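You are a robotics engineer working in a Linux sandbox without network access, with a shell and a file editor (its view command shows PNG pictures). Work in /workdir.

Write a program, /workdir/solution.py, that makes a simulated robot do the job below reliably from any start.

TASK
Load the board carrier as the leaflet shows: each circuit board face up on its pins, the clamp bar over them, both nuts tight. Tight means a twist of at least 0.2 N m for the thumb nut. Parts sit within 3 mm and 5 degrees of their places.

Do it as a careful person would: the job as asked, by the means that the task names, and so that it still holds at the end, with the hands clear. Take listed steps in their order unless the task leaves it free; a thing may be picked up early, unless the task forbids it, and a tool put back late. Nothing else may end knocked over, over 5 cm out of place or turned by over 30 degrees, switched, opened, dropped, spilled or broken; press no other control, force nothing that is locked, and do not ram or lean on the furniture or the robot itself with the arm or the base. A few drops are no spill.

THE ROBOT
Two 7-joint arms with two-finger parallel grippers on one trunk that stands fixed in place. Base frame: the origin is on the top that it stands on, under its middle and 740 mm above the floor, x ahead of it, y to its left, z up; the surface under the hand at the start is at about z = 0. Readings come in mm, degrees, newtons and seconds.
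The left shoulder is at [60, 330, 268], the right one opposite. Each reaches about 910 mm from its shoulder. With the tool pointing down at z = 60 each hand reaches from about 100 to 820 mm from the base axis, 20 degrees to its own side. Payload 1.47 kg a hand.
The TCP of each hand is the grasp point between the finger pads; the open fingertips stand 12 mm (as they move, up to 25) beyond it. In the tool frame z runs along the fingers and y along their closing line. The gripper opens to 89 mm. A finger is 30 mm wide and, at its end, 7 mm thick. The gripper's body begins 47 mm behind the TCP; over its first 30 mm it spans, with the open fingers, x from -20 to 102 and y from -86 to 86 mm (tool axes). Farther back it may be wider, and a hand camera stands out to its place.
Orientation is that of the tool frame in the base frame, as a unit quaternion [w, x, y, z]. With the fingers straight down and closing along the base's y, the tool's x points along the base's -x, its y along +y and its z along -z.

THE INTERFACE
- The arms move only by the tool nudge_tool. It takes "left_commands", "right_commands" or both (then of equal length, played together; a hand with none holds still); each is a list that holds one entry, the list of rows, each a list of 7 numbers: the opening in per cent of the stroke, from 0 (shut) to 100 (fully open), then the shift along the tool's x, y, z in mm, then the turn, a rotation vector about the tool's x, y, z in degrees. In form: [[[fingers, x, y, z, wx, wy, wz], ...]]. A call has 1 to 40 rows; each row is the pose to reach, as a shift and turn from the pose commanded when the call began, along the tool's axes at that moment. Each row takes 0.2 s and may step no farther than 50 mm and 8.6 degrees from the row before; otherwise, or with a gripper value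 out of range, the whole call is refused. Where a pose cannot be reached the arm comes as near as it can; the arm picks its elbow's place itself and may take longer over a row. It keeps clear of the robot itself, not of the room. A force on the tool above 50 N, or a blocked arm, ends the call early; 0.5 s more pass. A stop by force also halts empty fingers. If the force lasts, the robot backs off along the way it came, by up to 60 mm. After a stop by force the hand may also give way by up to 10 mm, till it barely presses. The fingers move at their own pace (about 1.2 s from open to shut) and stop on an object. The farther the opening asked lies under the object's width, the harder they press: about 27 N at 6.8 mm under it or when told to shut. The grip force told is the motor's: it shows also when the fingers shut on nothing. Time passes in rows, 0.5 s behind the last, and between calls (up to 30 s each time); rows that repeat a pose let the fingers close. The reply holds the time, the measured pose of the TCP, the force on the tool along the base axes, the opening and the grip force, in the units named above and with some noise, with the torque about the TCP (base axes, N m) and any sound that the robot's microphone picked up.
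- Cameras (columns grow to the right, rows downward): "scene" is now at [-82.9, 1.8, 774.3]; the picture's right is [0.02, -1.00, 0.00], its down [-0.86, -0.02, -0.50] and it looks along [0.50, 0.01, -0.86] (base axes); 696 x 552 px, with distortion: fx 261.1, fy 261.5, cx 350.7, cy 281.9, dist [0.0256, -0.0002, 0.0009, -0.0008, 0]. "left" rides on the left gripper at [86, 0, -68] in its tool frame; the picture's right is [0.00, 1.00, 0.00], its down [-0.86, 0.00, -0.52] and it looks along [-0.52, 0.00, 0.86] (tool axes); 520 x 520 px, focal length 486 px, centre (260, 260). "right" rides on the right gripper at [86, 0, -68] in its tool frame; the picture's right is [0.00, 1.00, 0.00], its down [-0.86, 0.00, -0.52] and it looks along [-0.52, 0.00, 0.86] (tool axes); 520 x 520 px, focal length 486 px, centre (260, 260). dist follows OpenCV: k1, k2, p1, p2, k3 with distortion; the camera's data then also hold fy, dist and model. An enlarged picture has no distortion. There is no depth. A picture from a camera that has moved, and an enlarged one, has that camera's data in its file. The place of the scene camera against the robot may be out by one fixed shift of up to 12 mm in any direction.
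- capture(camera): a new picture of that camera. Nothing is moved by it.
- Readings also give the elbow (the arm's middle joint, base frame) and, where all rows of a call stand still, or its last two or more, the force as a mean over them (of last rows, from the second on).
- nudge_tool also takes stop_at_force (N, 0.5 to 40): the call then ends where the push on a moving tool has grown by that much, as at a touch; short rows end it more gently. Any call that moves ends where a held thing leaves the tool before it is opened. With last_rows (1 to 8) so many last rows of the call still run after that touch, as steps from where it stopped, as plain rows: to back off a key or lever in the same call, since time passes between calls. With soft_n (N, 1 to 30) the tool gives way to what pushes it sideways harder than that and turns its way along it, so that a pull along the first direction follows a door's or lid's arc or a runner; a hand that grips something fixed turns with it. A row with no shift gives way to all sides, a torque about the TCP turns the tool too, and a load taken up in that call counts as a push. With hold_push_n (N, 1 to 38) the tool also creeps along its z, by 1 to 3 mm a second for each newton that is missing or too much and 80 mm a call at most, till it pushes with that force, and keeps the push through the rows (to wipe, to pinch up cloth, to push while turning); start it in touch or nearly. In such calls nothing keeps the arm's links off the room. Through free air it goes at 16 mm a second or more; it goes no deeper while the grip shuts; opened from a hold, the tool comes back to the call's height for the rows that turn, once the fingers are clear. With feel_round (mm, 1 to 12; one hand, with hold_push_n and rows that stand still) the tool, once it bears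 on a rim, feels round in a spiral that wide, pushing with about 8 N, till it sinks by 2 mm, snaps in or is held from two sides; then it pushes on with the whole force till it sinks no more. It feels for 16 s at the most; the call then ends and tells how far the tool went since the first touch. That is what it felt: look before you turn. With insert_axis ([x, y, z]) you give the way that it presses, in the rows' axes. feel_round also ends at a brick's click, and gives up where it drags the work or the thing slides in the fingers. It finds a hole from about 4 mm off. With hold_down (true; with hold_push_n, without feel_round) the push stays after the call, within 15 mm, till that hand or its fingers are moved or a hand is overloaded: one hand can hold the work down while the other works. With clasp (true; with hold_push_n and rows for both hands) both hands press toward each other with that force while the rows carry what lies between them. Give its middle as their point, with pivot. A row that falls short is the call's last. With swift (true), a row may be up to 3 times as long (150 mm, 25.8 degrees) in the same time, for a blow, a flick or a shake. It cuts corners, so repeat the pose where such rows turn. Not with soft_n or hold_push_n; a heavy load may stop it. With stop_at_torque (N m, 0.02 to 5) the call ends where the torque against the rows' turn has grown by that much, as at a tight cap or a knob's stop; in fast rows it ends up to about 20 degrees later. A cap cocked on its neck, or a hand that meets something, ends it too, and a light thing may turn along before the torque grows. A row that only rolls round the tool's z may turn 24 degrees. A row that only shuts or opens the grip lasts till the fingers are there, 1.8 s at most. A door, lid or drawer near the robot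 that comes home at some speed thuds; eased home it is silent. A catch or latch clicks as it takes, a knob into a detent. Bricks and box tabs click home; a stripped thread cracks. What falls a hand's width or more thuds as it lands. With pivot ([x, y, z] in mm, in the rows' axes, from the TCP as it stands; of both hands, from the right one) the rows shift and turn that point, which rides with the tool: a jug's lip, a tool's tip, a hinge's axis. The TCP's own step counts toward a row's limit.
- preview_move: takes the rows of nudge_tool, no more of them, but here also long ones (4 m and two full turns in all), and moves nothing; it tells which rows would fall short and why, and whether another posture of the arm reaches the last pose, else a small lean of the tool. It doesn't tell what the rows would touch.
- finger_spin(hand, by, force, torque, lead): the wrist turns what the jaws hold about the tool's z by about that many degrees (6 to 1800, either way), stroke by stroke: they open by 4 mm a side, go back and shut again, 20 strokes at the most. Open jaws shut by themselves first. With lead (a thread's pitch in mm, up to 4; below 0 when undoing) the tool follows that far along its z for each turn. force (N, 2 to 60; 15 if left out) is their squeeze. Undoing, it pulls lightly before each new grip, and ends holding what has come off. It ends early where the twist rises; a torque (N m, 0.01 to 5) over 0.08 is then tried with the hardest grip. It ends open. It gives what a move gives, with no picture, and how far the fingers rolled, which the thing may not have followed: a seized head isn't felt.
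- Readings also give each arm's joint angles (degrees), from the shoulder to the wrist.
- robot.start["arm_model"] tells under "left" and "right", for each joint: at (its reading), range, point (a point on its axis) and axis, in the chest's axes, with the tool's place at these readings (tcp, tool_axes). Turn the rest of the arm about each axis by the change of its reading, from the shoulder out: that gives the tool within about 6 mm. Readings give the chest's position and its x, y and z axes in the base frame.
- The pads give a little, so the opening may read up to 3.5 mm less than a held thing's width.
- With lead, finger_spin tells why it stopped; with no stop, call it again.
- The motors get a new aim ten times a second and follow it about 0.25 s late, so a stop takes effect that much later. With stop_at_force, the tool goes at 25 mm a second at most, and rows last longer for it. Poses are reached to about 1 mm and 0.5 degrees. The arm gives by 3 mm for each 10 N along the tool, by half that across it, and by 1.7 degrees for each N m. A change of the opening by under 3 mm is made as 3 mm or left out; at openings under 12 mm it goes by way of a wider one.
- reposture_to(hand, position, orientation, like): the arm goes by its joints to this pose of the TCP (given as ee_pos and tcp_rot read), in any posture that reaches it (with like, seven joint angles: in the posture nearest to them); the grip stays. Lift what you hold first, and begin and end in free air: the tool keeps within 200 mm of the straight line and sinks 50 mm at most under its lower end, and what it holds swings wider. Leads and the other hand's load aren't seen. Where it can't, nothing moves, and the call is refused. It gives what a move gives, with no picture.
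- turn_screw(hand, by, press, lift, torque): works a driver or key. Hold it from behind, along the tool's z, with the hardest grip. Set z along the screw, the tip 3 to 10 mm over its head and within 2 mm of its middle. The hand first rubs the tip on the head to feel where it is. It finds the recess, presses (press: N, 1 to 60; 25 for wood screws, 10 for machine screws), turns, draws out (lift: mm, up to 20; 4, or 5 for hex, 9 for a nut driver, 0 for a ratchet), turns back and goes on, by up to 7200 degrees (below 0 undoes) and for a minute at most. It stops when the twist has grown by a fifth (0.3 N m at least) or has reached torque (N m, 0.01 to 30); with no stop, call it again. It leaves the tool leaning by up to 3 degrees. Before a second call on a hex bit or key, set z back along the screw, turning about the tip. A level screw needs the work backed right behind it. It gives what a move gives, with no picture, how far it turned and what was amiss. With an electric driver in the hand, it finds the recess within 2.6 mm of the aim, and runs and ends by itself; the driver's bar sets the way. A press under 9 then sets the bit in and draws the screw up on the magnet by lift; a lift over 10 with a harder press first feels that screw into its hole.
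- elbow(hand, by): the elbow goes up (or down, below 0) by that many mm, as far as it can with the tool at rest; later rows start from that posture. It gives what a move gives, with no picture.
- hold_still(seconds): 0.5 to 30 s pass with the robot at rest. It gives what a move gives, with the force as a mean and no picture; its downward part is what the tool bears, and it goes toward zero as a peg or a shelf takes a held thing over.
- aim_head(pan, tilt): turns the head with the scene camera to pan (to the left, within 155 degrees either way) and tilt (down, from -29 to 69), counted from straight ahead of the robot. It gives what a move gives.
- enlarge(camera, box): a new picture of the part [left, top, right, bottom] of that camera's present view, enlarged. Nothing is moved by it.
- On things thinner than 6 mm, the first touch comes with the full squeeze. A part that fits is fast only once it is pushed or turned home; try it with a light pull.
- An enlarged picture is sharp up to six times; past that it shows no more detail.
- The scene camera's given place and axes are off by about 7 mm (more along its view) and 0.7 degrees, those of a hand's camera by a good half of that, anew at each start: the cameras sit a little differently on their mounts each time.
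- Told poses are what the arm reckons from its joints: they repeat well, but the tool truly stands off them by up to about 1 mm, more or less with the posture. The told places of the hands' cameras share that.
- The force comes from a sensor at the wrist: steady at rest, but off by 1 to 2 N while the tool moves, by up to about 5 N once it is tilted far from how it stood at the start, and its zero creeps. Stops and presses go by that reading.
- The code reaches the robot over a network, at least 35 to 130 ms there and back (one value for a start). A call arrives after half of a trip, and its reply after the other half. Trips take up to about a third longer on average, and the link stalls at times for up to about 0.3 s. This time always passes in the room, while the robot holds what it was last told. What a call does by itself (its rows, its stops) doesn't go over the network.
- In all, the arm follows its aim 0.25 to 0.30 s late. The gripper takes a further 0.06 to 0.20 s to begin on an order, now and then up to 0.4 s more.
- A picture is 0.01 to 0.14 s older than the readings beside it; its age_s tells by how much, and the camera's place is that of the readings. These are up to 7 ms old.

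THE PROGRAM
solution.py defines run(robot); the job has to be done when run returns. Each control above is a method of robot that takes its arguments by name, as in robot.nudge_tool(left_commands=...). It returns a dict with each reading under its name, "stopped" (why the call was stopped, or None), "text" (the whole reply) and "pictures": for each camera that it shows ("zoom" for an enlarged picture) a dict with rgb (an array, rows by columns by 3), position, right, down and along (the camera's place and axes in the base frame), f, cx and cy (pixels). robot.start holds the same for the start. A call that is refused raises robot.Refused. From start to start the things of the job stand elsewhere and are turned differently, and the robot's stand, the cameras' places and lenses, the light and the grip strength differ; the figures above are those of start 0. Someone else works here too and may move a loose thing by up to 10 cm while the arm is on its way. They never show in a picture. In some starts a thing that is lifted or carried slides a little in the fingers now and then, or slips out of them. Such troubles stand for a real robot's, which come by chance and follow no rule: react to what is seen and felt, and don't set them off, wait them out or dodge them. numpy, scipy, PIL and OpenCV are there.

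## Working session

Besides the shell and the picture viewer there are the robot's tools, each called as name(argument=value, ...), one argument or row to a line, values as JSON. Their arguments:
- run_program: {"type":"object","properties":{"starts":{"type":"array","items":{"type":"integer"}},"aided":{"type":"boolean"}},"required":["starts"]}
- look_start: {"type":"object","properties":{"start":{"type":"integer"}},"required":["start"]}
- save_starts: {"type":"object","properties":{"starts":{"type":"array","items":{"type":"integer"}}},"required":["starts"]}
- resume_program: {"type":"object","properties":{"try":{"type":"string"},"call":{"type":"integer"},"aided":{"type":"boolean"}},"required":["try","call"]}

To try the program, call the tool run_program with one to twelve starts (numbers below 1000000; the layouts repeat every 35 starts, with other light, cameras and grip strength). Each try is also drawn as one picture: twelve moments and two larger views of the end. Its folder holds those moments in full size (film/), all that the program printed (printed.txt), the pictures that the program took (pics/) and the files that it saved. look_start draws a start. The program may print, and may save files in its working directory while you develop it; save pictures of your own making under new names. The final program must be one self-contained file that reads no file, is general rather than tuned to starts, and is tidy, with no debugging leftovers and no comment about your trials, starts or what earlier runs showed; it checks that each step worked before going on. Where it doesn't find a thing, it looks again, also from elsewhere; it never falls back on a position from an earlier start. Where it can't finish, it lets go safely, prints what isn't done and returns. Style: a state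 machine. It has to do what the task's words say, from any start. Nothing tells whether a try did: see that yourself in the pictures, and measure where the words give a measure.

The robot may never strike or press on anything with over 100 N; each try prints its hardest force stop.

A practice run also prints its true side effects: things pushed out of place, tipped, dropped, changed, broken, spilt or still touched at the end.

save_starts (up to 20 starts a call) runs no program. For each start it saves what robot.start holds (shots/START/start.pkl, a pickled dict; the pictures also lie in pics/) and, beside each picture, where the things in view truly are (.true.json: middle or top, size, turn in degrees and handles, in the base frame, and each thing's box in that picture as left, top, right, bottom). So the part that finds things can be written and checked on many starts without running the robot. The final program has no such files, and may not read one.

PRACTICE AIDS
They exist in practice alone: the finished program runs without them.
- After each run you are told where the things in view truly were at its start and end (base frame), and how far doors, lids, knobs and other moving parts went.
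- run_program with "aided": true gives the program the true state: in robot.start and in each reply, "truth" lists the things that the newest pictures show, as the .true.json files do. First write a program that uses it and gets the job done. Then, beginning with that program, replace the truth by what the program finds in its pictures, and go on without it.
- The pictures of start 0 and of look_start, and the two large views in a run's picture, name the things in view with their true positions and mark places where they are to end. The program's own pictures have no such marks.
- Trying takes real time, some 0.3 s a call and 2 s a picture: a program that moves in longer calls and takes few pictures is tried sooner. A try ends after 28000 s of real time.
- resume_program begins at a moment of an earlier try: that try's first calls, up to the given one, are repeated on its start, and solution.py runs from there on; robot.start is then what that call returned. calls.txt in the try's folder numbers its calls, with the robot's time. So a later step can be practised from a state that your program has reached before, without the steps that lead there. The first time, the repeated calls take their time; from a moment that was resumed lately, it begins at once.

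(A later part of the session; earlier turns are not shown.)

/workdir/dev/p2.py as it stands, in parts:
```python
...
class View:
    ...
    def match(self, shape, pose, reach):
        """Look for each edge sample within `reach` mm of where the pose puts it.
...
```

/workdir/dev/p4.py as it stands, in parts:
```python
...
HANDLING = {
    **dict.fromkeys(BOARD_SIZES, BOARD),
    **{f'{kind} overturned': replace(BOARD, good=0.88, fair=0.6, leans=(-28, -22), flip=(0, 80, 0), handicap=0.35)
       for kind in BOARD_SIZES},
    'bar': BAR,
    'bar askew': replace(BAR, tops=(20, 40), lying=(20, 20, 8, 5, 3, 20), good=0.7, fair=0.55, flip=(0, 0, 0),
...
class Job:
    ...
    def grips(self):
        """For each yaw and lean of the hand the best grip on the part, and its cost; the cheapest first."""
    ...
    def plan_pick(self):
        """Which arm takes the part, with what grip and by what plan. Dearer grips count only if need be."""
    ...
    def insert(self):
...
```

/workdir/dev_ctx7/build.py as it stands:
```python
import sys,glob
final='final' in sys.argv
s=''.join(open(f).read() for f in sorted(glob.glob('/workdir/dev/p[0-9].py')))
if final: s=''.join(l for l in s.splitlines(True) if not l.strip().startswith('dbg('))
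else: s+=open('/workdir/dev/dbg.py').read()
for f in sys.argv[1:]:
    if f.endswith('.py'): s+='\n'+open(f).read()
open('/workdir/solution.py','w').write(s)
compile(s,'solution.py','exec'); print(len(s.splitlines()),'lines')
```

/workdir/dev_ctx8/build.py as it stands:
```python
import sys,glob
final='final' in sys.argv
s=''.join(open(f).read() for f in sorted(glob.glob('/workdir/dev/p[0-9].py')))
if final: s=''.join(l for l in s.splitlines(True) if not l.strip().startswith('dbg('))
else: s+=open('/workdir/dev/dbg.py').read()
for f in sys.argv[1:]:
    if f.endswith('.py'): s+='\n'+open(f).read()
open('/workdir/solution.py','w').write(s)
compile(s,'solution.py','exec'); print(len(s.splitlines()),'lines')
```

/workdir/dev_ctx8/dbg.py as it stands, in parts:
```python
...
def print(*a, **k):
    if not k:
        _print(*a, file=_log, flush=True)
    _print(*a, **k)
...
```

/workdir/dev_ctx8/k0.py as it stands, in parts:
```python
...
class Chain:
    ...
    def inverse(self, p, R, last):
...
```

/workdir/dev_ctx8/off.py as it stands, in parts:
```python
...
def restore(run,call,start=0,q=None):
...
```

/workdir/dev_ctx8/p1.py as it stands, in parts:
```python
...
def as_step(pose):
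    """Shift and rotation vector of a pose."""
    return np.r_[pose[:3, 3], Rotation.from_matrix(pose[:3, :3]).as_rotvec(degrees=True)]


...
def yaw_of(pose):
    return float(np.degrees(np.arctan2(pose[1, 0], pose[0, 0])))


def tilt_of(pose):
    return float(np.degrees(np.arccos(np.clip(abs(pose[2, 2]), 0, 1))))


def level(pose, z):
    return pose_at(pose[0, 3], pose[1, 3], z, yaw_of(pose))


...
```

```bash
cd /workdir; sed -n 420,830p dev/p4.py; cat dev/x10.py
```

```text
        """Stop believing in the part's place."""
        self.part.seen = False
        self.misses.append((self.part.kind, self.part.place))
        return Setback(f'the {self.part.name} {why}')

    # ------------------------------------------------------------ taking

    def choose(self):
        waiting = [part for part in self.parts if not part.done] + [nut for nut in self.nuts if not nut.tight]
        if not waiting:
            return State.FINISH
        self.part = waiting[0]
        if self.part is self.bar and not self.reviewed:
            return State.REVIEW
        if self.part.done:
            self.part.note(self.seat(self.part), self.part.kind)
        return State.APPROACH if self.part.seen else State.HUNT

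    def on_stud(self, pose):
        return (self.part.form == 'nut' and apart(pose, self.seat(self.part)) < 9
                and tilt_of(pose) < 10 and BAR_TOP + 12 < pose[2, 3] < STUD_TOP + 25)

    def stroke_cost(self, arm, width, posture):
        """What it costs that a nut can't be turned far from this posture."""
        return -arm.free_roll(1, width + PLAY, posture) / 100

    def plan_delivery(self, arm, in_hand, width, goal, near):
        """The best plan for bringing the part, held thus, over a goal, and the pose it would get there."""
        choices, load = [], self.part.load(in_hand)
        for pose in self.part.alike(goal):
            plan = arm.plan(visit(pose @ inverse(in_hand), -30), width + PLAY, load, near)
            if plan:
                plan.cost += abs(plan.posture[6] - near[6]) / 200
                plan.cost += self.stroke_cost(arm, width, plan.posture) if self.on_stud(goal) else 0
                choices.append((plan, pose))
        return min(choices, key=lambda choice: choice[0].cost, default=(None, None))

    def staging_place(self):
        return raised(self.seat(self.bar), NUT_TALL)

    def grips(self):
        """For each yaw and lean of the hand the best grip on the part, and its cost; the cheapest first."""
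        part, handling, ground, best = self.part, self.part.handling, self.ground(), []
        tried = [way for way, place in self.tried if apart(place, part.place) < 8]
        for yaw, lean in product(handling.yaws, [0] if self.on_stud(part.place) else handling.leans):
            grips = [part.grip((yaw, lean, shift), ground) for shift in handling.shifts]
            best.append(min([(grip.cost + 5 * tried.count(grip.way), grip) for grip in grips], key=itemgetter(0)))
        return sorted((pair for pair in best if pair[0] < np.inf), key=itemgetter(0))

    def onward_cost(self, arm, grip, posture):
        """What it costs to go on with the part from this grip and posture."""
        part = self.part
        if part.handling.flip:
            return 0.0
        if self.on_stud(part.place):
            return self.stroke_cost(arm, grip.width, posture)
        goal = self.staging_place() if part.kind == 'nut' and grip.way[1] else self.seat(part)
        plan, _ = self.plan_delivery(arm, inverse(grip.pose), grip.width, goal, posture)
        return plan.cost if plan else np.inf

    def plan_pick(self):
        """Which arm takes the part, with what grip and by what plan. Dearer grips count only if need be."""
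        part, choices, enough = self.part, [], np.inf
        for cost, grip in self.grips():
            if cost > enough:
                break
            grasp = part.place @ grip.pose
            for arm in self.arms:
                plan = arm.plan(visit(grasp, part.handling.aside), grip.width + PLAY)
                onward = self.onward_cost(arm, grip, plan.posture) if plan else np.inf
                if onward < np.inf:
                    effort = apart(grasp, arm.base) / 300 + 0.3 * (arm is not self.arm)
                    choices.append((cost + plan.cost + onward + effort, arm, grip, plan))
                    enough = min(enough, cost + max(plan.cost - 4, 1))
        if not choices:
            raise self.doubt('seems out of reach')
        dbg('print', 'pick', [(round(float(c[0]), 1), c[1].side, c[2].way, round(float(c[2].cost), 1)) for c in sorted(choices, key=itemgetter(0))[:4]])
        return min(choices, key=itemgetter(0))[1:]

    def approach(self):
        """Go over the part and take a close look."""
        part, expected, form = self.part, self.part.place, self.part.form
        if len(self.tried) > MOST_TRIES:
            return State.FINISH
        self.arm, self.grip, plan = self.plan_pick()
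        self.tried.append((self.grip.way, expected))
        self.arm.set_opening(self.grip.width + PLAY)
        self.arm.travel(plan)
        view = self.arm.look()
        if not self.sight(view, expected, 25):
            raise self.doubt("isn't where it was")
        if not part.shape.period:
            part.place = pose_at(*part.place[:3, 3], yaw_of(expected))
        part.place = min(part.alike(part.place), key=lambda pose: abs(wrap(yaw_of(pose) - yaw_of(expected))))
        if part.form != form or max(part.off(part.place, expected)) > 12:
            return State.APPROACH
        if part.kind != 'nut' and part.off(part.place, self.seat(part))[0] < 5 and self.is_seated(view):
            return State.VERIFY
        planned, self.grip = self.grip, part.grip(self.grip.way, self.ground())
        return State.GRASP if self.grip.cost < planned.cost + 2 else State.APPROACH

    def grasp(self):
        arm, part, grip, handling = self.arm, self.part, self.grip, self.part.handling
        grasp = part.place @ grip.pose
        arm.glide(grasp @ pose_at(z=-24))
        if arm.move(grasp @ pose_at(z=2.5 * grip.grounded), 3, stop_at_force=4):
            arm.move(raised(arm.aim, -2))   # so that the tips stay down as they close
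        view = arm.look()
        sighting = fit(part.shape, part.place, [view], handling.lying, 4.0)
        dbg('fit', 'between', part.shape, sighting, view)
        if sighting.score < handling.fair or part.off(sighting.pose, part.place)[0] > 4:
            raise Setback(f'the {part.name} has been moved')
        self.in_hand = inverse(arm.pose) @ part.place
        self.in_hand[1, 3] = 0
        corners = carry(inverse(self.in_hand), [(x, 0, tip_reach(grip.width)) for x in (-15, 15)])
        dbg('print', 'bite', -corners[:, 2].min())
        if -corners[:, 2].min() < handling.least - 2:
            raise Setback(f"the fingers can't get down beside the {part.name}")
        self.squeeze()
        self.unsearched = []
        if self.on_stud(part.place):
            return State.WIND
        arm.load = part.load(self.in_hand)
        if arm.move(raised(arm.aim, 14), 5, stop_at_force=30 if grip.grounded else 7):
            arm.load = arm.load[:0]
            raise Setback(f"the {part.name} doesn't come free")
        arm.glide(arm.aim @ pose_at(z=12 - LOOK_HEIGHT), 12)
        if handling.flip:
            return State.TURN_OVER
        return State.STAGE if part.kind == 'nut' and tilt_of(self.in_hand) > 3 else State.CARRY

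    def is_gripped(self):
        return abs(self.arm.opening - self.grip.width) < 4

    def squeeze(self):
        self.free_twist = self.arm.reading('ft_torque')[2]
        self.arm.set_opening(self.grip.width - PLAY)
        if not self.is_gripped():
            raise Setback(f"the {self.part.name} isn't between the fingers")

    def let_go(self):
        self.arm.set_opening(self.grip.width + PLAY)
        self.arm.load = self.arm.load[:0]
        self.arm.glide(self.arm.aim @ pose_at(z=-LOOK_HEIGHT))

    # ------------------------------------------------------------ fitting

    def bring(self, goal):
        """Carry the part over a goal. Gives the pose that it is to get there."""
        plan, pose = self.plan_delivery(self.arm, self.in_hand, self.grip.width, goal, self.arm.posture)
        if plan is None:
            raise Setback(f"the {self.part.name} can't be brought to its place")
        self.arm.travel(plan)
        return pose

    def lower(self, goal, entry):
        """Lower the held part to a goal till it touches. Gives how far over the goal it stays."""
        target = goal @ inverse(self.in_hand)
        self.arm.glide(raised(target, entry + 4))
        self.arm.move(raised(target, -2.5), 1.5, stop_at_force=5)
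        if not self.is_gripped():
            raise Setback(f'the {self.part.name} has slipped out')
        height = (self.arm.pose @ self.in_hand)[2, 3] - goal[2, 3]
        dbg('print', 'height', height)
        return height

    def measure_hold(self, view):
        """See how the part now sits in the fingers."""
        part, held = self.part, None
        unusual = self.grip.grounded or self.grip.endwise
        for slide, reach in product([0] if part.kind == 'bar' else [0, 5, -5, 10, -10], (1.8, 4.0, 9.0)):
            start = self.arm.pose @ pose_at(x=slide) @ self.in_hand
            sighting = fit(part.shape, start, [view], ANYHOW if unusual else part.handling.gripped, reach)
            if held is None or sighting.score > held.score + 0.04:
                held = sighting
        dbg('fit', 'held', part.shape, held, view)
        dbg('print', 'slid', as_step(inverse(self.arm.pose @ self.in_hand) @ held.pose))
        if held.score < part.handling.fair or not self.is_gripped():
            raise Setback(f"the {part.name} isn't seen in the hand")
        self.in_hand = inverse(self.arm.pose) @ held.pose
        view.hide(carry(held.pose, part.shape.corners(2)))

    def measure_carrier(self, view):
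        sighting = fit(self.carrier_shape(), self.carrier, [view], RESTING, 6.0)
        dbg('fit', 'carrier', self.carrier_shape(), sighting, view)
        if sighting.score < 0.55:
            raise Setback("the carrier isn't where it was")
        self.carrier = level(sighting.pose, sighting.pose[2, 3])

    def carry(self):
        self.bring(self.seat(self.part))
        return State.INSERT

    def insert(self):
        arm, part = self.arm, self.part
        view = arm.look()
        self.measure_hold(view)
        self.measure_carrier(view)
        if part.kind == 'nut' and (tilt_of(self.in_hand) > 4 or abs(self.in_hand[0, 3]) > 2):
            return State.STAGE
        heading = yaw_of(arm.pose @ self.in_hand)
        seat = min(part.alike(self.seat(part)), key=lambda pose: abs(wrap(yaw_of(pose) - heading)))
        height = self.lower(seat, part.handling.entry)
        if part.kind == 'nut':
            if not 1.5 < height < part.handling.entry + 2.5:
                raise Setback(f"the {part.name} doesn't find its stud")
            arm.move(raised(arm.aim, -0.8))
            part.place, arm.load = raised(seat, height), arm.load[:0]
            return State.WIND
        # Held by its ends, a board stops with a finger on its pad, and slides down its pins by itself.
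        enough = part.handling.entry + 2 if self.grip.endwise else SEATED
        if height > enough:
            self.measure_hold(arm.look())
            height = (arm.pose @ self.in_hand)[2, 3] - seat[2, 3]
        for x, y, yaw in FEELS:
            if height > enough:
                height = self.lower(seat @ pose_at(x, y, 0, yaw), height - 2)
        if height > enough:
            raise Setback(f"the {part.name} doesn't go down")
        self.let_go()
        part.place = seat
        return State.VERIFY

    def set_down(self, goal):
        pose = self.bring(goal)
        self.lower(pose, 8)
        self.let_go()
        self.part.place = pose

    def stage(self):
        """Set a nut that is held askew down on the bar, to take it again upright."""
        self.set_down(self.staging_place())
        return State.APPROACH

    def clear_spots(self):
        """The places on the bench where there is room for the part, the nearest first."""
        ground, radius, (_, _, right, left) = self.ground(), max(self.part.shape.size) / 2 + 25, self.bench()
        spots = [pose_at(x, y) for x in range(200, 640, 40) for y in np.arange(right + 120, left - 80, 40)]
        spots = [spot for spot in spots if self.rig.room.clearance(np.r_[spot[:3, 3], radius + 30][None]) > 0
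                 and ground.depths(grid(around(spot, radius), 2.0, 8).reshape(-1, 3)).max() < 0]
        return sorted(spots, key=lambda spot: apart(spot, self.arm.aim))

    def plan_tipping(self):
        """Where the hand tips the held part over, just above a clear spot, and the plan for getting there."""
        arm, part, choices = self.arm, self.part, []
        leaning = FINGERS_DOWN @ turned(part.handling.flip)
        held = leaning @ self.in_hand
        leaning = pose_at(*-held[:2, 3], max(-carry(held, part.shape.corners())[:, 2].min(), 20)) @ leaning
        spots = [spot @ pose_at(yaw=yaw) for spot in self.clear_spots()[:20] for yaw in range(0, 360, 45)]
        for spot in part.alike(level(part.home, 0)) if part is self.bar else spots:
            for gap in (-2, 8, 18, 30):
                pose = raised(spot, gap) @ leaning
                plan = arm.plan([raised(pose, LOOK_HEIGHT), pose], STROKE, arm.load)
                if plan:
                    way = min(arm.way_cost([arm.posture, plan.posture]), 30)
                    choices.append((plan.cost + way + gap + apart(pose, arm.aim) / 150, plan, pose))
                    break
        if not choices:
            raise Setback(f'there is no room to turn the {part.name} over')
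        dbg('print', 'tipping', [(round(float(c[0]), 1), round(c[1].cost, 1), c[2][:3, 3].round(), c[1].posture.round()) for c in sorted(choices, key=itemgetter(0))[:3]])
        return sorted(choices, key=itemgetter(0))[self.setbacks % len(choices)][1:]

    def turn_over(self):
        """Tip a part that lies the wrong way over, by leaning the hand far, and let it go."""
        arm, part = self.arm, self.part
        plan, pose = self.plan_tipping()
        arm.travel(plan)
        arm.glide(raised(pose, 16))
        arm.move(pose, 2, stop_at_force=4)
        part.place, part.seen = level(arm.pose @ self.in_hand, HANDLING[part.kind].tops[0]), False
        arm.set_opening(self.grip.width + 2 * PLAY)
        arm.load = arm.load[:0]
        arm.glide(raised(arm.aim @ pose_at(z=-20), 3))
        arm.rise(SAFE_HEIGHT)
        return State.HUNT

    def is_seated(self, view):
        part = self.part
        sighting = fit(part.shape, part.place, [view], part.handling.lying, 6.0)
        if sighting.score > part.handling.fair:
            view = view.without([carry(sighting.pose, part.shape.corners(2))])
        self.measure_carrier(view)
        distance, angle = part.off(sighting.pose, self.seat(part))
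        dbg('fit', 'placed', part.shape, sighting, view)
        dbg('print', 'placed', distance, angle, sighting.pose[2, 3] - self.seat(part)[2, 3])
        return (sighting.score > part.handling.fair and angle < 3.5
                and distance < {'nut': 3.5, 'bar': 6.0}.get(part.kind, 2.5))

    def verify(self):
        if not self.is_seated(self.arm.look()):
            self.part.tight = False
            raise Setback(f"the {self.part.name} isn't in its seat")
        self.part.done, self.setbacks = True, 0
        self.misses, self.unsearched, self.tried = [], [], []
        return State.CHOOSE

    # ------------------------------------------------------------ the nuts

    def regrip(self):
        """Open, roll back as far as there is room, and take the nut again."""
        arm, opening = self.arm, self.grip.width + PLAY
        arm.set_opening(opening)
        back = arm.free_roll(-1, opening, arm.posture)
        if back < 10 or arm.roll(-back)[1]:
            raise Setback(f'there is no room to turn the {self.part.name}')
        self.squeeze()

    def screw(self, limit, target):
        """Turn the nut on, by `limit` degrees at most, till its twist reaches the target.

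        Strokes are long while it runs free and short once it bears. Fingers that ride up over its lobes
        under a firm twist have given all that they can. Gives the angle, and whether the nut got there.
        """
        arm, gone, bearing_till = self.arm, 0.0, 25.0 * self.part.done
        twists, narrowest = [], arm.opening
        while gone < limit - 1:
            room = min(arm.free_roll(1, self.grip.width + PLAY, arm.posture), limit - gone)
            if room < min(15, limit - gone):
                self.regrip()
                narrowest = arm.opening
                continue
            if gone < bearing_till:
                angle, stopped = arm.roll(min(room, 6), PITCH)
            else:
                angle, stopped = arm.roll(room, PITCH, stop_at_torque=SNUG)
            if not self.is_gripped():
                raise Setback(f'the {self.part.name} has left the fingers')
            gone += max(angle, 1)
            twists.append(arm.reading('ft_torque')[2] - self.free_twist)
            narrowest = min(narrowest, arm.opening)
            if twists[-1] >= target or (arm.opening > narrowest + 1 and np.sum(np.array(twists[-5:]) > FIRM) > 1):
                return gone, True
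            if stopped or twists[-1] > SNUG / 2:
                bearing_till = gone + 25
        return gone, False

    def wind(self):
        """Start the first nut, run the second one down, then tighten the two in turn."""
        nut, other = self.part, self.nuts[self.part is self.nuts[0]]
        turns_left = (nut.place[2, 3] - self.seat(nut)[2, 3]) / PITCH
        if not other.done:
            # A nut that is run down alone levers the bar off the other stud.
            self.screw(360 * min(4.5, turns_left - 1.5), SNUG)
        else:
            gone, home = self.screw(360 * (turns_left + 3), TIGHT if nut.done else SNUG)
            dbg('print', 'wound', gone, home)
            if not home:
                raise Setback(f"the {nut.name} doesn't get tight")
            nut.tight, other.tight = nut.done, other.tight and gone < 75
        nut.place = self.arm.pose @ self.in_hand
        self.let_go()
        return State.VERIFY

    # ------------------------------------------------------------ when something goes wrong

    def is_carrying(self):
        return self.arm is not None and len(self.arm.load) > 0 and self.is_gripped()

    def withdraw(self):
        """Take the hand up, open unless it still carries the part."""
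        arm = self.arm
        if not self.is_carrying():
            if len(arm.load):
                self.part.place = level(arm.pose @ self.in_hand, self.part.handling.tops[0])
                self.part.seen = False
                arm.load = arm.load[:0]
            if self.grip and arm.opening < self.grip.width + PLAY - 2:
                arm.set_opening(self.grip.width + PLAY)
        arm.rise(SAFE_HEIGHT)

    def recover(self):
        if self.arm:
            self.withdraw()
        if self.is_carrying() and self.setbacks % 2:
            return State.TURN_OVER if self.part.handling.flip else State.CARRY
        if self.is_carrying():
            return State.PUT_BACK
        return State.APPROACH if self.part and self.part.seen and self.setbacks % 3 else State.SURVEY

    def put_back(self):
        """Set the part down where it was taken or where it first lay, else on a clear spot."""
        arm, part = self.arm, self.part
        spots = [level(spot, part.shape.size[2]) @ pose_at(yaw=yaw_of(arm.aim @ self.in_hand))
                 for spot in self.clear_spots()]
        goals = [place for place in (part.place, part.home) if tilt_of(place) < 3] + spots
        self.set_down(next((goal for goal in goals if self.plan_delivery(
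            arm, self.in_hand, self.grip.width, goal, arm.posture)[0]), part.home))
        self.reviewed = False
        return State.SURVEY

    def finish(self):
        """Set down what is still held, take the hands away and tell what isn't done."""
        steps = [self.withdraw] if self.arm else []
        steps += [self.put_back] if self.is_carrying() else []
        for step in steps + [arm.park for arm in self.arms]:
            try:
                step()
            except Setback as setback:
                print(f'finish: {setback}')
        undone = [f"the {part.name} isn't in place" for part in self.parts if not part.done]
        undone += [f"the {nut.name} isn't tight" for nut in self.nuts if nut.done and not nut.tight]
        print('Not done: ' + '; '.join(undone) if undone else 'The carrier is loaded.')


def run(robot):
    Job(robot).run()
# practice: the whole job, but the bar and each nut are dropped once on their way
class Practice(Job):
    def truth(self, tag):
        r = self.rig.call('capture', camera='scene')
        t = r.get('truth') or []
        if isinstance(t, dict): t = t.get('scene', t); t = t.get('things', t) if isinstance(t, dict) else t
        for x in t:
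            if self.part.kind in x['name']: _p('   TRUTH', tag, x['name'], x['centre'], x.get('yaw'), x.get('tilt'), x['foot_top_z'])
    def carry(self):
        part, arm, rng = self.part, self.arm, _rng[0]
        if part.kind not in ('nut', 'bar') or _dropped.get(part.name):
            return Job.carry(self)
        _dropped[part.name] = 1
        plan, pose = self.plan_delivery(arm, self.in_hand, self.grip.width, self.seat(part), arm.posture)
        t = rng.uniform(0.1, 1.0)
        q = arm.posture + t * (plan.posture - arm.posture)
        arm.other.park()
        if arm.way_cost([arm.posture, plan.posture]) == np.inf: q = plan.posture
        arm.go(q)
        way = self.seat(part)[:3, 3] - arm.aim[:3, 3]; way[2] = 0
        d = arm.aim[:3, :3].T @ (way / (np.linalg.norm(way) + 1e-6) * rng.uniform(3, 20))
        arm.fingers = min(100, (self.grip.width + 8) / .89)
        arm.nudge([[*(d * k), 0, 0, 0] for k in (1, 2, 3)]); arm.aim = arm.pose
        _p('DROPPED', part.name, arm.pose[:3, 3], 't', t)
        _flag[0] = True
        raise Setback('dropped')
    def is_carrying(self):
        return not _flag[0] and Job.is_carrying(self)
    def locate(self):
        if _flag[0]:
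            _flag[0] = False
            try: self.truth('')
            except Exception as e: _p('no truth', repr(e))
        return Job.locate(self)
_rng, _dropped, _flag = [], {}, [False]
def run(robot):
    _rng.append(np.random.default_rng(int(abs(robot.start['left_ee_pos'][0]) * 1000)))
    Practice(robot).run()
```

```bash
cd /workdir; cp -r dev dev_ctx9; python dev/build.py final; wc -l solution.py; ls runs | tail -15; cat dev/off.py dev/load.py; cat dev/t_sight.py; df -h . | tail -1
```

```text
1763 lines
1763 solution.py
030_start171
030_start174
031_start166
032_start213
032_start222
032_start223
032_start224
032_start227
032_start229
032_start233
032_start234
032_start237
032_start238
032_start239
032_start240
import sys; sys.path.insert(0,'/workdir/dev')
import load
from load import *
import __main__
for _k in ('Part','Room','Sighting','Plan'): setattr(__main__,_k,getattr(load,_k))
class Fake:
    class Refused(Exception): pass
def restore(run,call,start=0,q=None):
    d=pk(f'/workdir/runs/{run}/job{call:03d}.pkl')
    f=Fake(); f.start=dict(pk(f'/workdir/shots/{start}/start.pkl'))
    job=Job(f); job.rig.room.__dict__.update(d.pop('room'))
    for s,m in d.pop('model').items(): job.rig.arms[s].chain.__dict__.update(m)
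    for s,m in d.pop('arms').items(): job.rig.arms[s].__dict__.update(m)
    for p,x in zip(job.parts,d.pop('parts')): p.__dict__.update(x)
    i=d.pop('part'); job.part=None if i is None else job.parts[i]
    a=d.pop('arm'); job.arm=a and job.rig.arms[a]
    r=d.pop('readings',None)
    d.pop('state'); job.__dict__.update(d); job.grip=job.grip and Grip(**({'endwise':False}|job.grip))
    if r: job.rig.readings=r
    else:
        for s,arm in job.rig.arms.items():
            qq=(q or {}).get(s,PARKED); pose=arm.chain.forward(np.array([qq],float))[0][0]
            f.start[s+'_joint angles']=list(qq); f.start[s+'_ee_pos']=list(pose[:3,3]); f.start[s+'_tcp_rot']=list(np.roll(Rotation.from_matrix(pose[:3,:3]).as_quat(),1)); f.start[s+'_opening']=arm.fingers*.89
    return job
import os,pickle,json,time,glob
here=os.path.dirname(os.path.abspath(__file__))
def dbg(*a,**k): pass
for _f in sorted(glob.glob(here+'/p[0-9].py')):
    exec(compile(open(_f).read(),_f,'exec'))
def pk(f): return pickle.load(open(f,'rb'))
def truth(s): return json.load(open(f'/workdir/shots/{s}/pics/000_scene.true.json'))['things']
np.set_printoptions(precision=2,suppress=True,linewidth=150)
def loadview(f):
    d=pk(f); v=View(d['picture']); v.camera=d['camera']; v.picture=d['picture']
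    v.clear=np.unpackbits(d['clear'])[:v.clear.size].reshape(v.clear.shape).copy(); return v
def overlay(shape,pose,v,scale=1.5):
    im=np.asarray(v.picture['rgb']).copy(); im[v.clear==0]=im[v.clear==0]//2+np.array([0,30,60],np.uint8)
    im=cv2.resize(im,None,fx=scale,fy=scale)
    pts,_,off,found=v.match(shape,pose,0.7)
    for p,o,f in zip(v.project(pts),off,found):
        cv2.circle(im,tuple(int(x) for x in ((p+0.5)*scale-0.5)*8),10,(0,255,0) if f and abs(o)<1.5 else (0,120,255),-1,cv2.LINE_AA,3)
    return im[...,::-1]
"""replay the looks that followed practice drops: python dev/t_sight.py FILTER RUN..."""
import sys,re; sys.path.insert(0,'/workdir/dev')
from off import *
def cases(run):
    truth={}; state=None
    for l in open(f'/workdir/runs/{run}/log.txt'):
        if l.startswith('DROPPED'): truth={}; 
        m=re.match(r'\s+TRUTH\s+(.*?) \[(.*?)\] (\S+) (\S+)',l)
        if m: truth.setdefault('t',[]).append((m[1],np.array(eval(m[2])),float(m[3]),float(m[4])))
        if re.match(r'\s+grip ',l) and state and state[0]=='GRASP': truth={}
        m=re.match(r'STATE (\w+) (.*) t=\d+ call (\d+)',l)
        if m: state=(m[1],m[2],int(m[3]))
        m=re.match(r'\s+cands (\S+)',l)
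        if m and truth and state[0] in('HUNT','APPROACH'): yield run,state,m[1],truth['t']
if __name__=='__main__':
  for run in sys.argv[2:]:
    last=None
    for run,state,v,T in cases(run):
        if not re.search(sys.argv[1],state[1]): continue
        job=restore(run,state[2]); view=loadview(f'/workdir/runs/{run}/{v}.pkl'); part=job.part
        others=[p for p in job.parts if p is not part and p.kind==part.kind]
        t=max(T,key=lambda t:min([np.linalg.norm(t[1][:2]-o.place[:2,3]) for o in others]+[999]))
        if not view.shows(t[1]): continue
        if state[0]=='APPROACH' and np.linalg.norm(t[1][:2]-part.place[:2,3])>30: continue
        key=(state[1],tuple(t[1])); n=n+1 if key==last else 0; last=key
        if n>int(os.environ.get("N",2)): continue
        t0=time.time()
        ok=job.sight(view,part.place if state[0]=='APPROACH' else pose_at(*(t[1]+(30,30,0))),25 if state[0]=='APPROACH' else 150)
        mid=carry(part.place,(0,0,-part.shape.size[2]/2))
        print(run[4:],v,state[0][:4],part.kind,'true',t[1],int(t[2]),int(t[3]),'->',(part.form.replace(' ','_'),(mid-t[1]).round(),round(yaw_of(part.place)),round(tilt_of(part.place)),round(judge(part.shape,part.place,[view]).score,2)) if ok else 'NONE','%.0fs'%(time.time()-t0),flush=True)
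/dev/vda        252G   12G   70G  15% /
```

```bash
cd /workdir; for s in 229 234 237 233; do echo == $s; d=$(ls -d runs/032_*$s*); grep -n -E "TRUTH|DROPPED|out of reach|Not done" $d/log.txt | cut -c1-170 | head -14; done
```

```text
== 229
328:DROPPED clamp bar [338.2  32.8 106.5] t 0.5588127793353763
336:   TRUTH  clamp bar [413.0, 34.0, 11.0] -93.0 173 [0.0, 23.0]
414:DROPPED first nut [352.6 188.3 122.1] t 0.5476096257220081
421:   TRUTH  thumb nut [438.0, 222.0, 13.0] -167.0 90 [-5.0, 30.0]
422:   TRUTH  thumb nut [277.0, -390.0, 9.0] 22.0 0 [0.0, 18.0]
565:DROPPED second nut [ 302.3 -361.6  117.1] t 0.21005465071776602
572:   TRUTH  thumb nut [267.0, 162.0, 45.0] 142.0 0 [36.0, 54.0]
573:   TRUTH  thumb nut [378.0, -324.0, 17.0] -128.0 90 [-1.0, 34.0]
586:approach: the second nut seems out of reach
602:approach: the second nut seems out of reach
617:approach: the second nut seems out of reach
632:approach: the second nut seems out of reach
647:approach: the second nut seems out of reach
662:approach: the second nut seems out of reach
== 234
463:DROPPED clamp bar [265.5 -18.  109.6] t 0.8950191951043415
470:   TRUTH  clamp bar [281.0, 1.0, 37.0] -90.0 35 [22.0, 52.0]
565:DROPPED first nut [ 282.4 -175.   119.8] t 0.7695432500159333
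572:   TRUTH  thumb nut [549.0, 244.0, 9.0] -26.0 0 [0.0, 18.0]
573:   TRUTH  thumb nut [308.0, -193.0, 12.0] 17.0 58 [-8.0, 32.0]
583:approach: the first nut seems out of reach
598:approach: the first nut seems out of reach
620:approach: the first nut seems out of reach
636:approach: the first nut seems out of reach
651:approach: the first nut seems out of reach
666:approach: the first nut seems out of reach
759:approach: the first nut seems out of reach
774:approach: the first nut seems out of reach
810:approach: the first nut seems out of reach
== 237
326:DROPPED clamp bar [263.7  32.  111.6] t 0.7922999846849689
333:   TRUTH  clamp bar [292.0, 57.0, 33.0] -25.0 3 [20.0, 46.0]
417:DROPPED first nut [125.6  -2.3 136.2] t 0.6315362366298981
424:   TRUTH  thumb nut [273.0, 254.0, 9.0] 142.0 0 [0.0, 18.0]
425:   TRUTH  thumb nut [111.0, -69.0, 9.0] -25.0 180 [0.0, 18.0]
469:approach: the first nut seems out of reach
484:approach: the first nut seems out of reach
499:approach: the first nut seems out of reach
514:approach: the first nut seems out of reach
529:approach: the first nut seems out of reach
622:approach: the first nut seems out of reach
637:approach: the first nut seems out of reach
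652:approach: the first nut seems out of reach
667:approach: the first nut seems out of reach
== 233
427:DROPPED clamp bar [379.4 161.6  98.9] t 0.35935154244296064
435:   TRUTH  clamp bar [426.0, 171.0, 6.0] -93.0 180 [0.0, 12.0]
446:approach: the clamp bar seems out of reach
462:approach: the clamp bar seems out of reach
477:approach: the clamp bar seems out of reach
492:approach: the clamp bar seems out of reach
507:approach: the clamp bar seems out of reach
535:approach: the clamp bar seems out of reach
558:approach: the clamp bar seems out of reach
574:approach: the clamp bar seems out of reach
590:approach: the clamp bar seems out of reach
605:approach: the clamp bar seems out of reach
670:Not done: the clamp bar isn't in place; the first nut isn't in place; the second nut isn't in place
```

```bash
cd /workdir; cat > dev/t_reach.py <<'E'
import sys,re; sys.path.insert(0,'/workdir/dev')
from off import *
def first_reach(run):
    st=None; out=[]
    for l in open(f'/workdir/runs/{run}/log.txt'):
        m=re.match(r'STATE (\w+) (.*) t=\d+ call (\d+)',l)
        if m: st=int(m[3])
        if 'out of reach' in l: out.append(st)
    return out
if __name__=='__main__':
  for run in sys.argv[1:]:
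    for call in first_reach(run)[:2]:
        job=restore(run,call); p=job.part
        print(run,call,p.form,'at',p.place[:3,3],yaw_of(p.place),tilt_of(p.place),'in carrier',as_step(inverse(job.carrier)@level(p.place,0)))
        h=p.handling
        import load
        for least in (h.least,h.least-3,h.least-6,h.least-9):
            if least<0: continue
            HANDLING[p.form]=replace(h,least=least)
            g=job.grips()
            try: r=job.plan_pick(); r=(r[0].side,r[1].way)
            except Setback as e: r=str(e)
            print('   least',least,[(x.way,round(float(c),1)) for c,x in g[:5]],r)
        HANDLING[p.form]=h
E
python dev/t_reach.py 032_start229 032_start234 032_start237 032_start233
```

```text
032_start229 369 nut on its side at [ 375.66 -321.87   30.08] -37.47237949034964 0.0 in carrier [348.35  45.55 -11.     0.     0.    45.  ]
   least 15 [] the second nut seems out of reach
   least 12 [((0, 0, 3), 9.8), ((0, 15, 3), 15.7)] ('right', (0, 0, 3))
   least 9 [((0, 0, 3), 7.5), ((0, -15, 3), 9.0), ((0, 15, 3), 11.4)] ('right', (0, 0, 3))
   least 6 [((0, -15, 3), 3.9), ((0, -28, 3), 5.4), ((0, 0, 3), 7.3), ((0, 15, 3), 11.0)] ('right', (0, -15, 3))
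032_start229 379 nut on its side at [ 376.78 -322.71   27.2 ] -37.95961080177499 0.0 in carrier [349.26  46.5  -11.     0.     0.    44.51]
   least 15 [] the second nut seems out of reach
   least 12 [] the second nut seems out of reach
   least 9 [((0, 0, 3), 9.6), ((0, 15, 3), 12.8)] ('right', (0, 0, 3))
   least 6 [((0, 0, 3), 7.5), ((0, -15, 3), 8.2), ((0, 15, 3), 11.2)] ('right', (0, 0, 3))
032_start234 366 nut leaning at [ 311.96 -196.73   24.79] 159.1212676228287 8.537736462515939e-07 in carrier [-180.78  -44.27  -11.      0.      0.     68.68]
   least 15 [] the first nut seems out of reach
   least 12 [] the first nut seems out of reach
   least 9 [((0, -15, 3), 4.4), ((0, -28, 3), 5.9), ((0, 0, 3), 7.9), ((0, 15, 3), 14.9)] ('right', (0, -15, 3))
   least 6 [((0, -28, 3), 0.7), ((0, -15, 3), 3.6), ((0, 0, 3), 7.3), ((0, 15, 3), 11.4)] ('right', (0, -28, 3))
032_start234 375 nut leaning at [ 310.95 -194.67   27.2 ] 157.09801321298667 0.0 in carrier [-178.73  -43.31  -11.      0.      0.     66.66]
   least 15 [] the first nut seems out of reach
   least 12 [((0, 0, 3), 8.2), ((0, -15, 3), 12.7), ((0, 15, 3), 20.2)] ('right', (0, 0, 3))
   least 9 [((0, -28, 3), 2.1), ((0, -15, 3), 4.0), ((0, 0, 3), 7.4), ((0, 15, 3), 11.5)] ('right', (0, -28, 3))
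   least 6 [((0, -28, 3), 0.5), ((0, -15, 3), 3.6), ((0, 0, 3), 7.2), ((0, 15, 3), 11.1)] ('right', (0, -28, 3))
032_start237 289 nut overturned at [178.72 163.79  18.  ] -2.977736053821503e-05 0.0 in carrier [-112.02  105.02  -11.      0.      0.      8.46]
   least 10 [((270, -28, 0), 3.6)] the first nut seems out of reach
   least 7 [((270, -28, 0), 0.5), ((240, -28, 0), 0.9), ((270, -15, 0), 5.4), ((240, -15, 0), 8.0), ((90, 15, 0), 12.9)] ('right', (240, -28, 0))
   least 4 [((270, -28, 0), 0.2), ((240, -28, 0), 0.3), ((270, -15, 0), 3.7), ((240, -15, 0), 3.8), ((270, 0, 0), 10.0)] ('right', (240, -28, 0))
   least 1 [((270, -28, 0), 0.1), ((240, -28, 0), 0.1), ((300, -28, 0), 1.7), ((270, -15, 0), 3.4), ((240, -15, 0), 3.5)] ('right', (240, -28, 0))
032_start237 298 nut overturned at [178.69 164.07  18.  ] -0.00046473204495799364 0.0 in carrier [-112.11  105.24  -11.      0.      0.      8.45]
   least 10 [((270, -28, 0), 3.6)] the first nut seems out of reach
   least 7 [((270, -28, 0), 0.5), ((240, -28, 0), 0.9), ((270, -15, 0), 4.5), ((240, -15, 0), 8.0), ((90, 15, 0), 12.0)] ('right', (240, -28, 0))
   least 4 [((270, -28, 0), 0.2), ((240, -28, 0), 0.3), ((270, -15, 0), 3.6), ((240, -15, 0), 3.8), ((270, 0, 0), 10.0)] ('right', (240, -28, 0))
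   least 1 [((270, -28, 0), 0.1), ((240, -28, 0), 0.1), ((300, -28, 0), 1.7), ((270, -15, 0), 3.4), ((240, -15, 0), 3.5)] ('right', (240, -28, 0))
032_start233 278 bar at [425.92 170.41  12.  ] 87.12022145642395 1.2074182697257333e-06 in carrier [ -67.54  117.74  -11.     -0.     -0.   -178.15]
   least 2 [] the clamp bar seems out of reach
032_start233 288 bar at [426.16 170.61  12.  ] 87.1387803696105 1.2074182697257333e-06 in carrier [ -67.81  117.95  -11.     -0.     -0.   -178.13]
   least 2 [] the clamp bar seems out of reach
```

```bash
cd /workdir; cat dev/vm.py; cat dev/t_dark.py | head -40; for s in 223 227; do echo == $s; d=$(ls -d runs/032_*$s*); grep -n -E "TRUTH|DROPPED|cands|Not done|^[a-z_]*:" $d/log.txt | cut -c1-230 | sed -n '/first nut/,$p' | head -24; done
```

```text
"""montage of saved views: python dev/vm.py N RUN:NUM ..."""
import sys,glob,pickle,cv2,numpy as np
n=int(sys.argv[1]); ims=[]
for a in sys.argv[2:]:
    run,num=a.split(':'); f=glob.glob(f'/workdir/runs/{run}/v{int(num):03d}_*.pkl')[0]
    im=np.asarray(pickle.load(open(f,'rb'))['picture']['rgb'])[...,::-1].copy()
    s=min(780,1560//n); im=cv2.resize(im,(s,int(s*im.shape[0]/im.shape[1])),interpolation=cv2.INTER_AREA)
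    ims.append(cv2.putText(im,a,(5,20),0,0.6,(255,255,255),2))
h=max(i.shape[0] for i in ims); ims=[np.pad(i,((0,h-i.shape[0]),(0,0),(0,0))) for i in ims]
while len(ims)%n: ims.append(ims[0]*0)
cv2.imwrite('/workdir/m0.png',np.vstack([np.hstack(ims[i:i+n]) for i in range(0,len(ims),n)]))
"""darkness of sighted nuts in logs"""
import sys,re; sys.path.insert(0,'/workdir/dev')
from load import *
out=[]
for run in sys.argv[1:]:
    for l in open(run+'/log.txt'):
        m=re.match(r'\s+fit (nut\S*) (v\d+_\w+) \[(.*?)\] yaw (\S+) tilt (\S+) score (\S+)',l)
        if not m: continue
        form=m[1].replace('_',' ')
        if form not in SHAPES: continue
        try: v=loadview(f'{run}/{m[2]}.pkl')
        except Exception: continue
        pose=pose_at(*map(float,m[3].split()),float(m[4]))
        points=v.match(SHAPES[form],pose,6)[0]
        if len(points)<5: continue
        mask=np.zeros_like(v.clear); cv2.fillConvexPoly(mask,cv2.convexHull(np.int32(v.project(points))),1)
        val=v.channels[RED][(mask&v.clear)>0]
        med=np.median(v.channels[RED])
        out.append((np.percentile(val,15)/med,np.percentile(val,25)/med,np.percentile(val,15),med,run[5:],m[2],form,m[6]))
out.sort()
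print(len(out))
for o in out[:3]+out[len(out)//2:len(out)//2+1]+out[-28:]: print('%.2f %.2f %.0f %.0f'%o[:4],*o[4:])
== 223
421:DROPPED first nut [323.9 251.5 117.2] t 0.672504023166631
422:carry: dropped
429:   TRUTH  thumb nut [325.0, 272.0, 9.0] -28.0 0 [0.0, 18.0]
430:   TRUTH  thumb nut [520.0, -14.0, 9.0] 179.0 0 [0.0, 18.0]
438:   cands v067_left [('nut', 325, 272, 18, 0, 0.68, 0.68), ('nut', 325, 272, 18, 0, 0.68, 0.68), ('nut', 325, 272, 18, 0, 0.68, 0.68), ('nut_on_its_side', 344, 250, 63, 0, 0.79, 0.68)]
493:   cands v071_left [('nut', 520, -14, 18, 0, 0.9, 0.9), ('nut', 520, -14, 18, 0, 0.9, 0.9), ('nut', 520, -14, 18, 0, 0.9, 0.9), ('nut', 520, -14, 18, 0, 0.9, 0.9)]
505:DROPPED second nut [401.8 -54.  107.2] t 0.3791755007288158
506:carry: dropped
513:   TRUTH  thumb nut [324.0, 234.0, 45.0] 25.0 0 [36.0, 54.0]
514:   TRUTH  thumb nut [495.0, -114.0, 17.0] -28.0 90 [-1.0, 34.0]
521:   cands v077_right [('nut_on_its_side', 495, -111, 30, 0, 1.0, 1.0), ('nut_leaning', 501, -119, 21, 0, 0.92, 0.8), ('nut_leaning', 504, -123, 16, 0, 0.97, 0.78), ('nut_on_its_side', 484, -96, 47, 0, 0.81, 0.64)]
528:   cands v078_right [('nut_on_its_side', 490, -118, 28, 0, 0.81, 0.55), ('nut_on_its_side', 493, -114, 30, 0, 0.66, 0.53), ('nut_on_its_side', 506, -134, 57, 0, 0.36, 0.13), ('nut_on_its_side', 474, -79, 28, 0, 0.1, 0.1)]
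529:approach: the second nut isn't where it was
542:   cands v083_right [('nut_on_its_side', 496, -112, 29, 0, 1.0, 1.0), ('nut_on_its_side', 496, -112, 29, 0, 1.0, 1.0), ('nut_leaning', 498, -108, 29, 0, 0.66, 0.65), ('nut_on_its_side', 353, 27, 45, 0, 0.56, 0.55)]
549:   cands v084_right [('nut_leaning', 492, -116, 26, 0, 0.86, 0.71), ('nut', 496, -112, 24, 0, 0.5, 0.4), ('nut_on_its_side', 482, -117, 21, 0, 0.62, 0.33), ('nut_on_its_side', 481, -118, 20, 0, 0.62, 0.33)]
550:approach: the second nut isn't where it was
563:   cands v089_right [('nut_on_its_side', 495, -111, 29, 0, 0.94, 0.94), ('nut_on_its_side', 496, -111, 30, 0, 0.91, 0.91), ('nut_on_its_side', 499, -112, 43, 0, 0.83, 0.71), ('nut_on_its_side', 495, -111, 26, 0, 0.72, 0.68)]
566:approach: the second nut seems out of reach
578:   cands v094_left [('nut_on_its_side', 490, -114, 42, 0, 0.82, 0.75), ('nut_leaning', 353, 78, 52, 0, 0.71, 0.71), ('nut_leaning', 353, 85, 46, 0, 0.66, 0.66), ('nut_leaning', 353, 74, 55, 0, 0.66, 0.66)]
585:   cands v095_left [('nut_on_its_side', 496, -112, 31, 0, 0.76, 0.76), ('nut_leaning', 498, -106, 29, 0, 0.64, 0.64), ('nut_leaning', 497, -110, 32, 0, 0.61, 0.61), ('nut_on_its_side', 496, -112, 31, 0, 0.55, 0.55)]
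594:   cands v096_right [('nut_on_its_side', 483, -115, 23, 0, 0.61, 0.47), ('nut', 495, -114, 22, 0, 0.48, 0.39), ('nut_on_its_side', 499, -96, 44, 0, 0.61, 0.37), ('nut_leaning', 482, -81, 35, 0, 0.41, 0.28)]
595:approach: the second nut isn't where it was
608:   cands v101_right [('nut_on_its_side', 497, -110, 29, 0, 0.99, 0.98), ('nut_on_its_side', 497, -110, 29, 0, 0.98, 0.97), ('nut_on_its_side', 497, -110, 29, 0, 0.98, 0.97), ('nut_on_its_side', 497, -110, 29, 0, 0.98, 0.97)]
615:   cands v102_right [('nut_on_its_side', 495, -111, 30, 0, 0.8, 0.72), ('nut_leaning', 493, -114, 24, 0, 0.76, 0.6), ('nut_on_its_side', 484, -113, 26, 0, 0.55, 0.5), ('nut_leaning', 503, -99, 49, 0, 0.77, 0.47)]
== 227
482:DROPPED first nut [302.1 118.4 117.7] t 0.7287476662981629
483:carry: dropped
489:   TRUTH  thumb nut [354.0, 143.0, 13.0] 2.0 90 [-5.0, 30.0]
490:   TRUTH  thumb nut [573.0, -327.0, 9.0] 153.0 0 [0.0, 18.0]
498:   cands v077_left [('nut_leaning', 314, -23, 43, 0, 0.75, 0.75), ('nut_leaning', 260, 49, 55, 0, 0.75, 0.71), ('nut', 311, -3, 52, 0, 0.65, 0.65), ('nut_leaning', 257, -20, 43, 0, 0.69, 0.69)]
501:approach: the first nut seems out of reach
514:   cands v082_left [('nut_leaning', 311, -13, 54, 0, 0.69, 0.66), ('nut_leaning', 315, 54, 49, 0, 0.65, 0.65), ('nut_leaning', 312, -11, 56, 0, 0.69, 0.64), ('nut_leaning', 247, -33, 37, 0, 0.71, 0.58)]
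518:   cands v083_left [('nut_on_its_side', 354, 141, 26, 0, 1.0, 1.0), ('nut_leaning', 354, 138, 27, 0, 0.82, 0.82), ('nut_on_its_side', 354, 140, 27, 0, 0.68, 0.68), ('nut_leaning', 353, 125, 47, 0, 0.75, 0.67)]
525:   cands v084_left [('nut_on_its_side', 355, 140, 27, 0, 0.96, 0.96)]
549:   cands v086_left [('nut_on_its_side', 462, 244, 28, 0, 1.0, 1.0), ('nut_on_its_side', 462, 244, 29, 0, 1.0, 1.0), ('nut_leaning', 460, 248, 29, 0, 0.58, 0.58), ('nut_overturned', 462, 248, 25, 0, 0.43, 0.37)]
556:   cands v087_left [('nut_on_its_side', 463, 242, 27, 0, 0.82, 0.82), ('nut_on_its_side', 463, 242, 27, 0, 0.81, 0.81), ('nut_on_its_side', 463, 242, 27, 0, 0.81, 0.81), ('nut_on_its_side', 462, 242, 27, 0, 0.8, 0.8)]
583:   cands v089_left [('nut', 440, 315, 18, 0, 1.0, 1.0), ('nut', 439, 315, 19, 0, 1.0, 1.0), ('nut_on_its_side', 441, 315, 26, 0, 0.74, 0.74), ('nut_leaning', 431, 317, 40, 0, 0.76, 0.63)]
590:   cands v090_left [('nut', 439, 315, 19, 0, 0.77, 0.77), ('nut', 439, 315, 19, 0, 0.77, 0.77), ('nut', 439, 315, 19, 0, 0.77, 0.77), ('nut', 439, 315, 19, 0, 0.77, 0.77)]
649:   cands v094_right [('nut', 573, -328, 18, 0, 0.88, 0.88), ('nut', 573, -328, 18, 0, 0.88, 0.88), ('nut', 573, -328, 18, 0, 0.88, 0.88), ('nut', 573, -328, 18, 0, 0.88, 0.88)]
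662:DROPPED second nut [ 373.5 -196.6  136.8] t 0.5754793185058394
663:carry: dropped
669:   TRUTH  thumb nut [300.0, 117.0, 45.0] -24.0 0 [36.0, 54.0]
670:   TRUTH  thumb nut [489.0, -359.0, 12.0] -121.0 58 [-8.0, 32.0]
677:   cands v100_right [('nut_leaning', 488, -359, 30, 0, 1.0, 0.99), ('nut_leaning', 488, -357, 31, 0, 1.0, 0.98), ('nut_on_its_side', 488, -360, 31, 0, 0.56, 0.54), ('nut_leaning', 318, -114, 54, 0, 0.54, 0.54)]
684:   cands v101_right [('nut_on_its_side', 490, -357, 24, 0, 0.5, 0.49), ('nut_on_its_side', 490, -356, 24, 0, 0.46, 0.45), ('nut_leaning', 490, -363, 28, 0, 0.47, 0.47), ('nut_leaning', 490, -358, 25, 0, 0.46, 0.46)]
685:approach: the second nut isn't where it was
698:   cands v106_right [('nut_on_its_side', 309, -92, 54, 0, 0.68, 0.59), ('nut_on_its_side', 308, -92, 53, 0, 0.64, 0.57), ('nut_on_its_side', 311, -92, 55, 0, 0.67, 0.56), ('nut_leaning', 303, -92, 52, 0, 0.58, 0.54)]
702:   cands v107_right [('nut_leaning', 245, -109, 51, 0, 0.7, 0.7), ('nut', 255, -49, 51, 0, 0.59, 0.59), ('nut_leaning', 240, -100, 43, 0, 0.66, 0.62), ('nut_on_its_side', 303, -91, 48, 0, 0.62, 0.53)]
706:   cands v108_right [('nut_on_its_side', 292, -140, 51, 0, 0.54, 0.54), ('nut_overturned', 298, -112, 48, 0, 0.47, 0.47), ('nut_on_its_side', 320, -256, 42, 0, 0.47, 0.46), ('nut_on_its_side', 306, -111, 28, 0, 0.69, 0.45)]
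```

```bash
cd /workdir; python dev/vm.py 3 032_start223:78 032_start223:84 032_start223:96 032_start227:101 032_start227:77 032_start223:67
```

```text
(no output)
```

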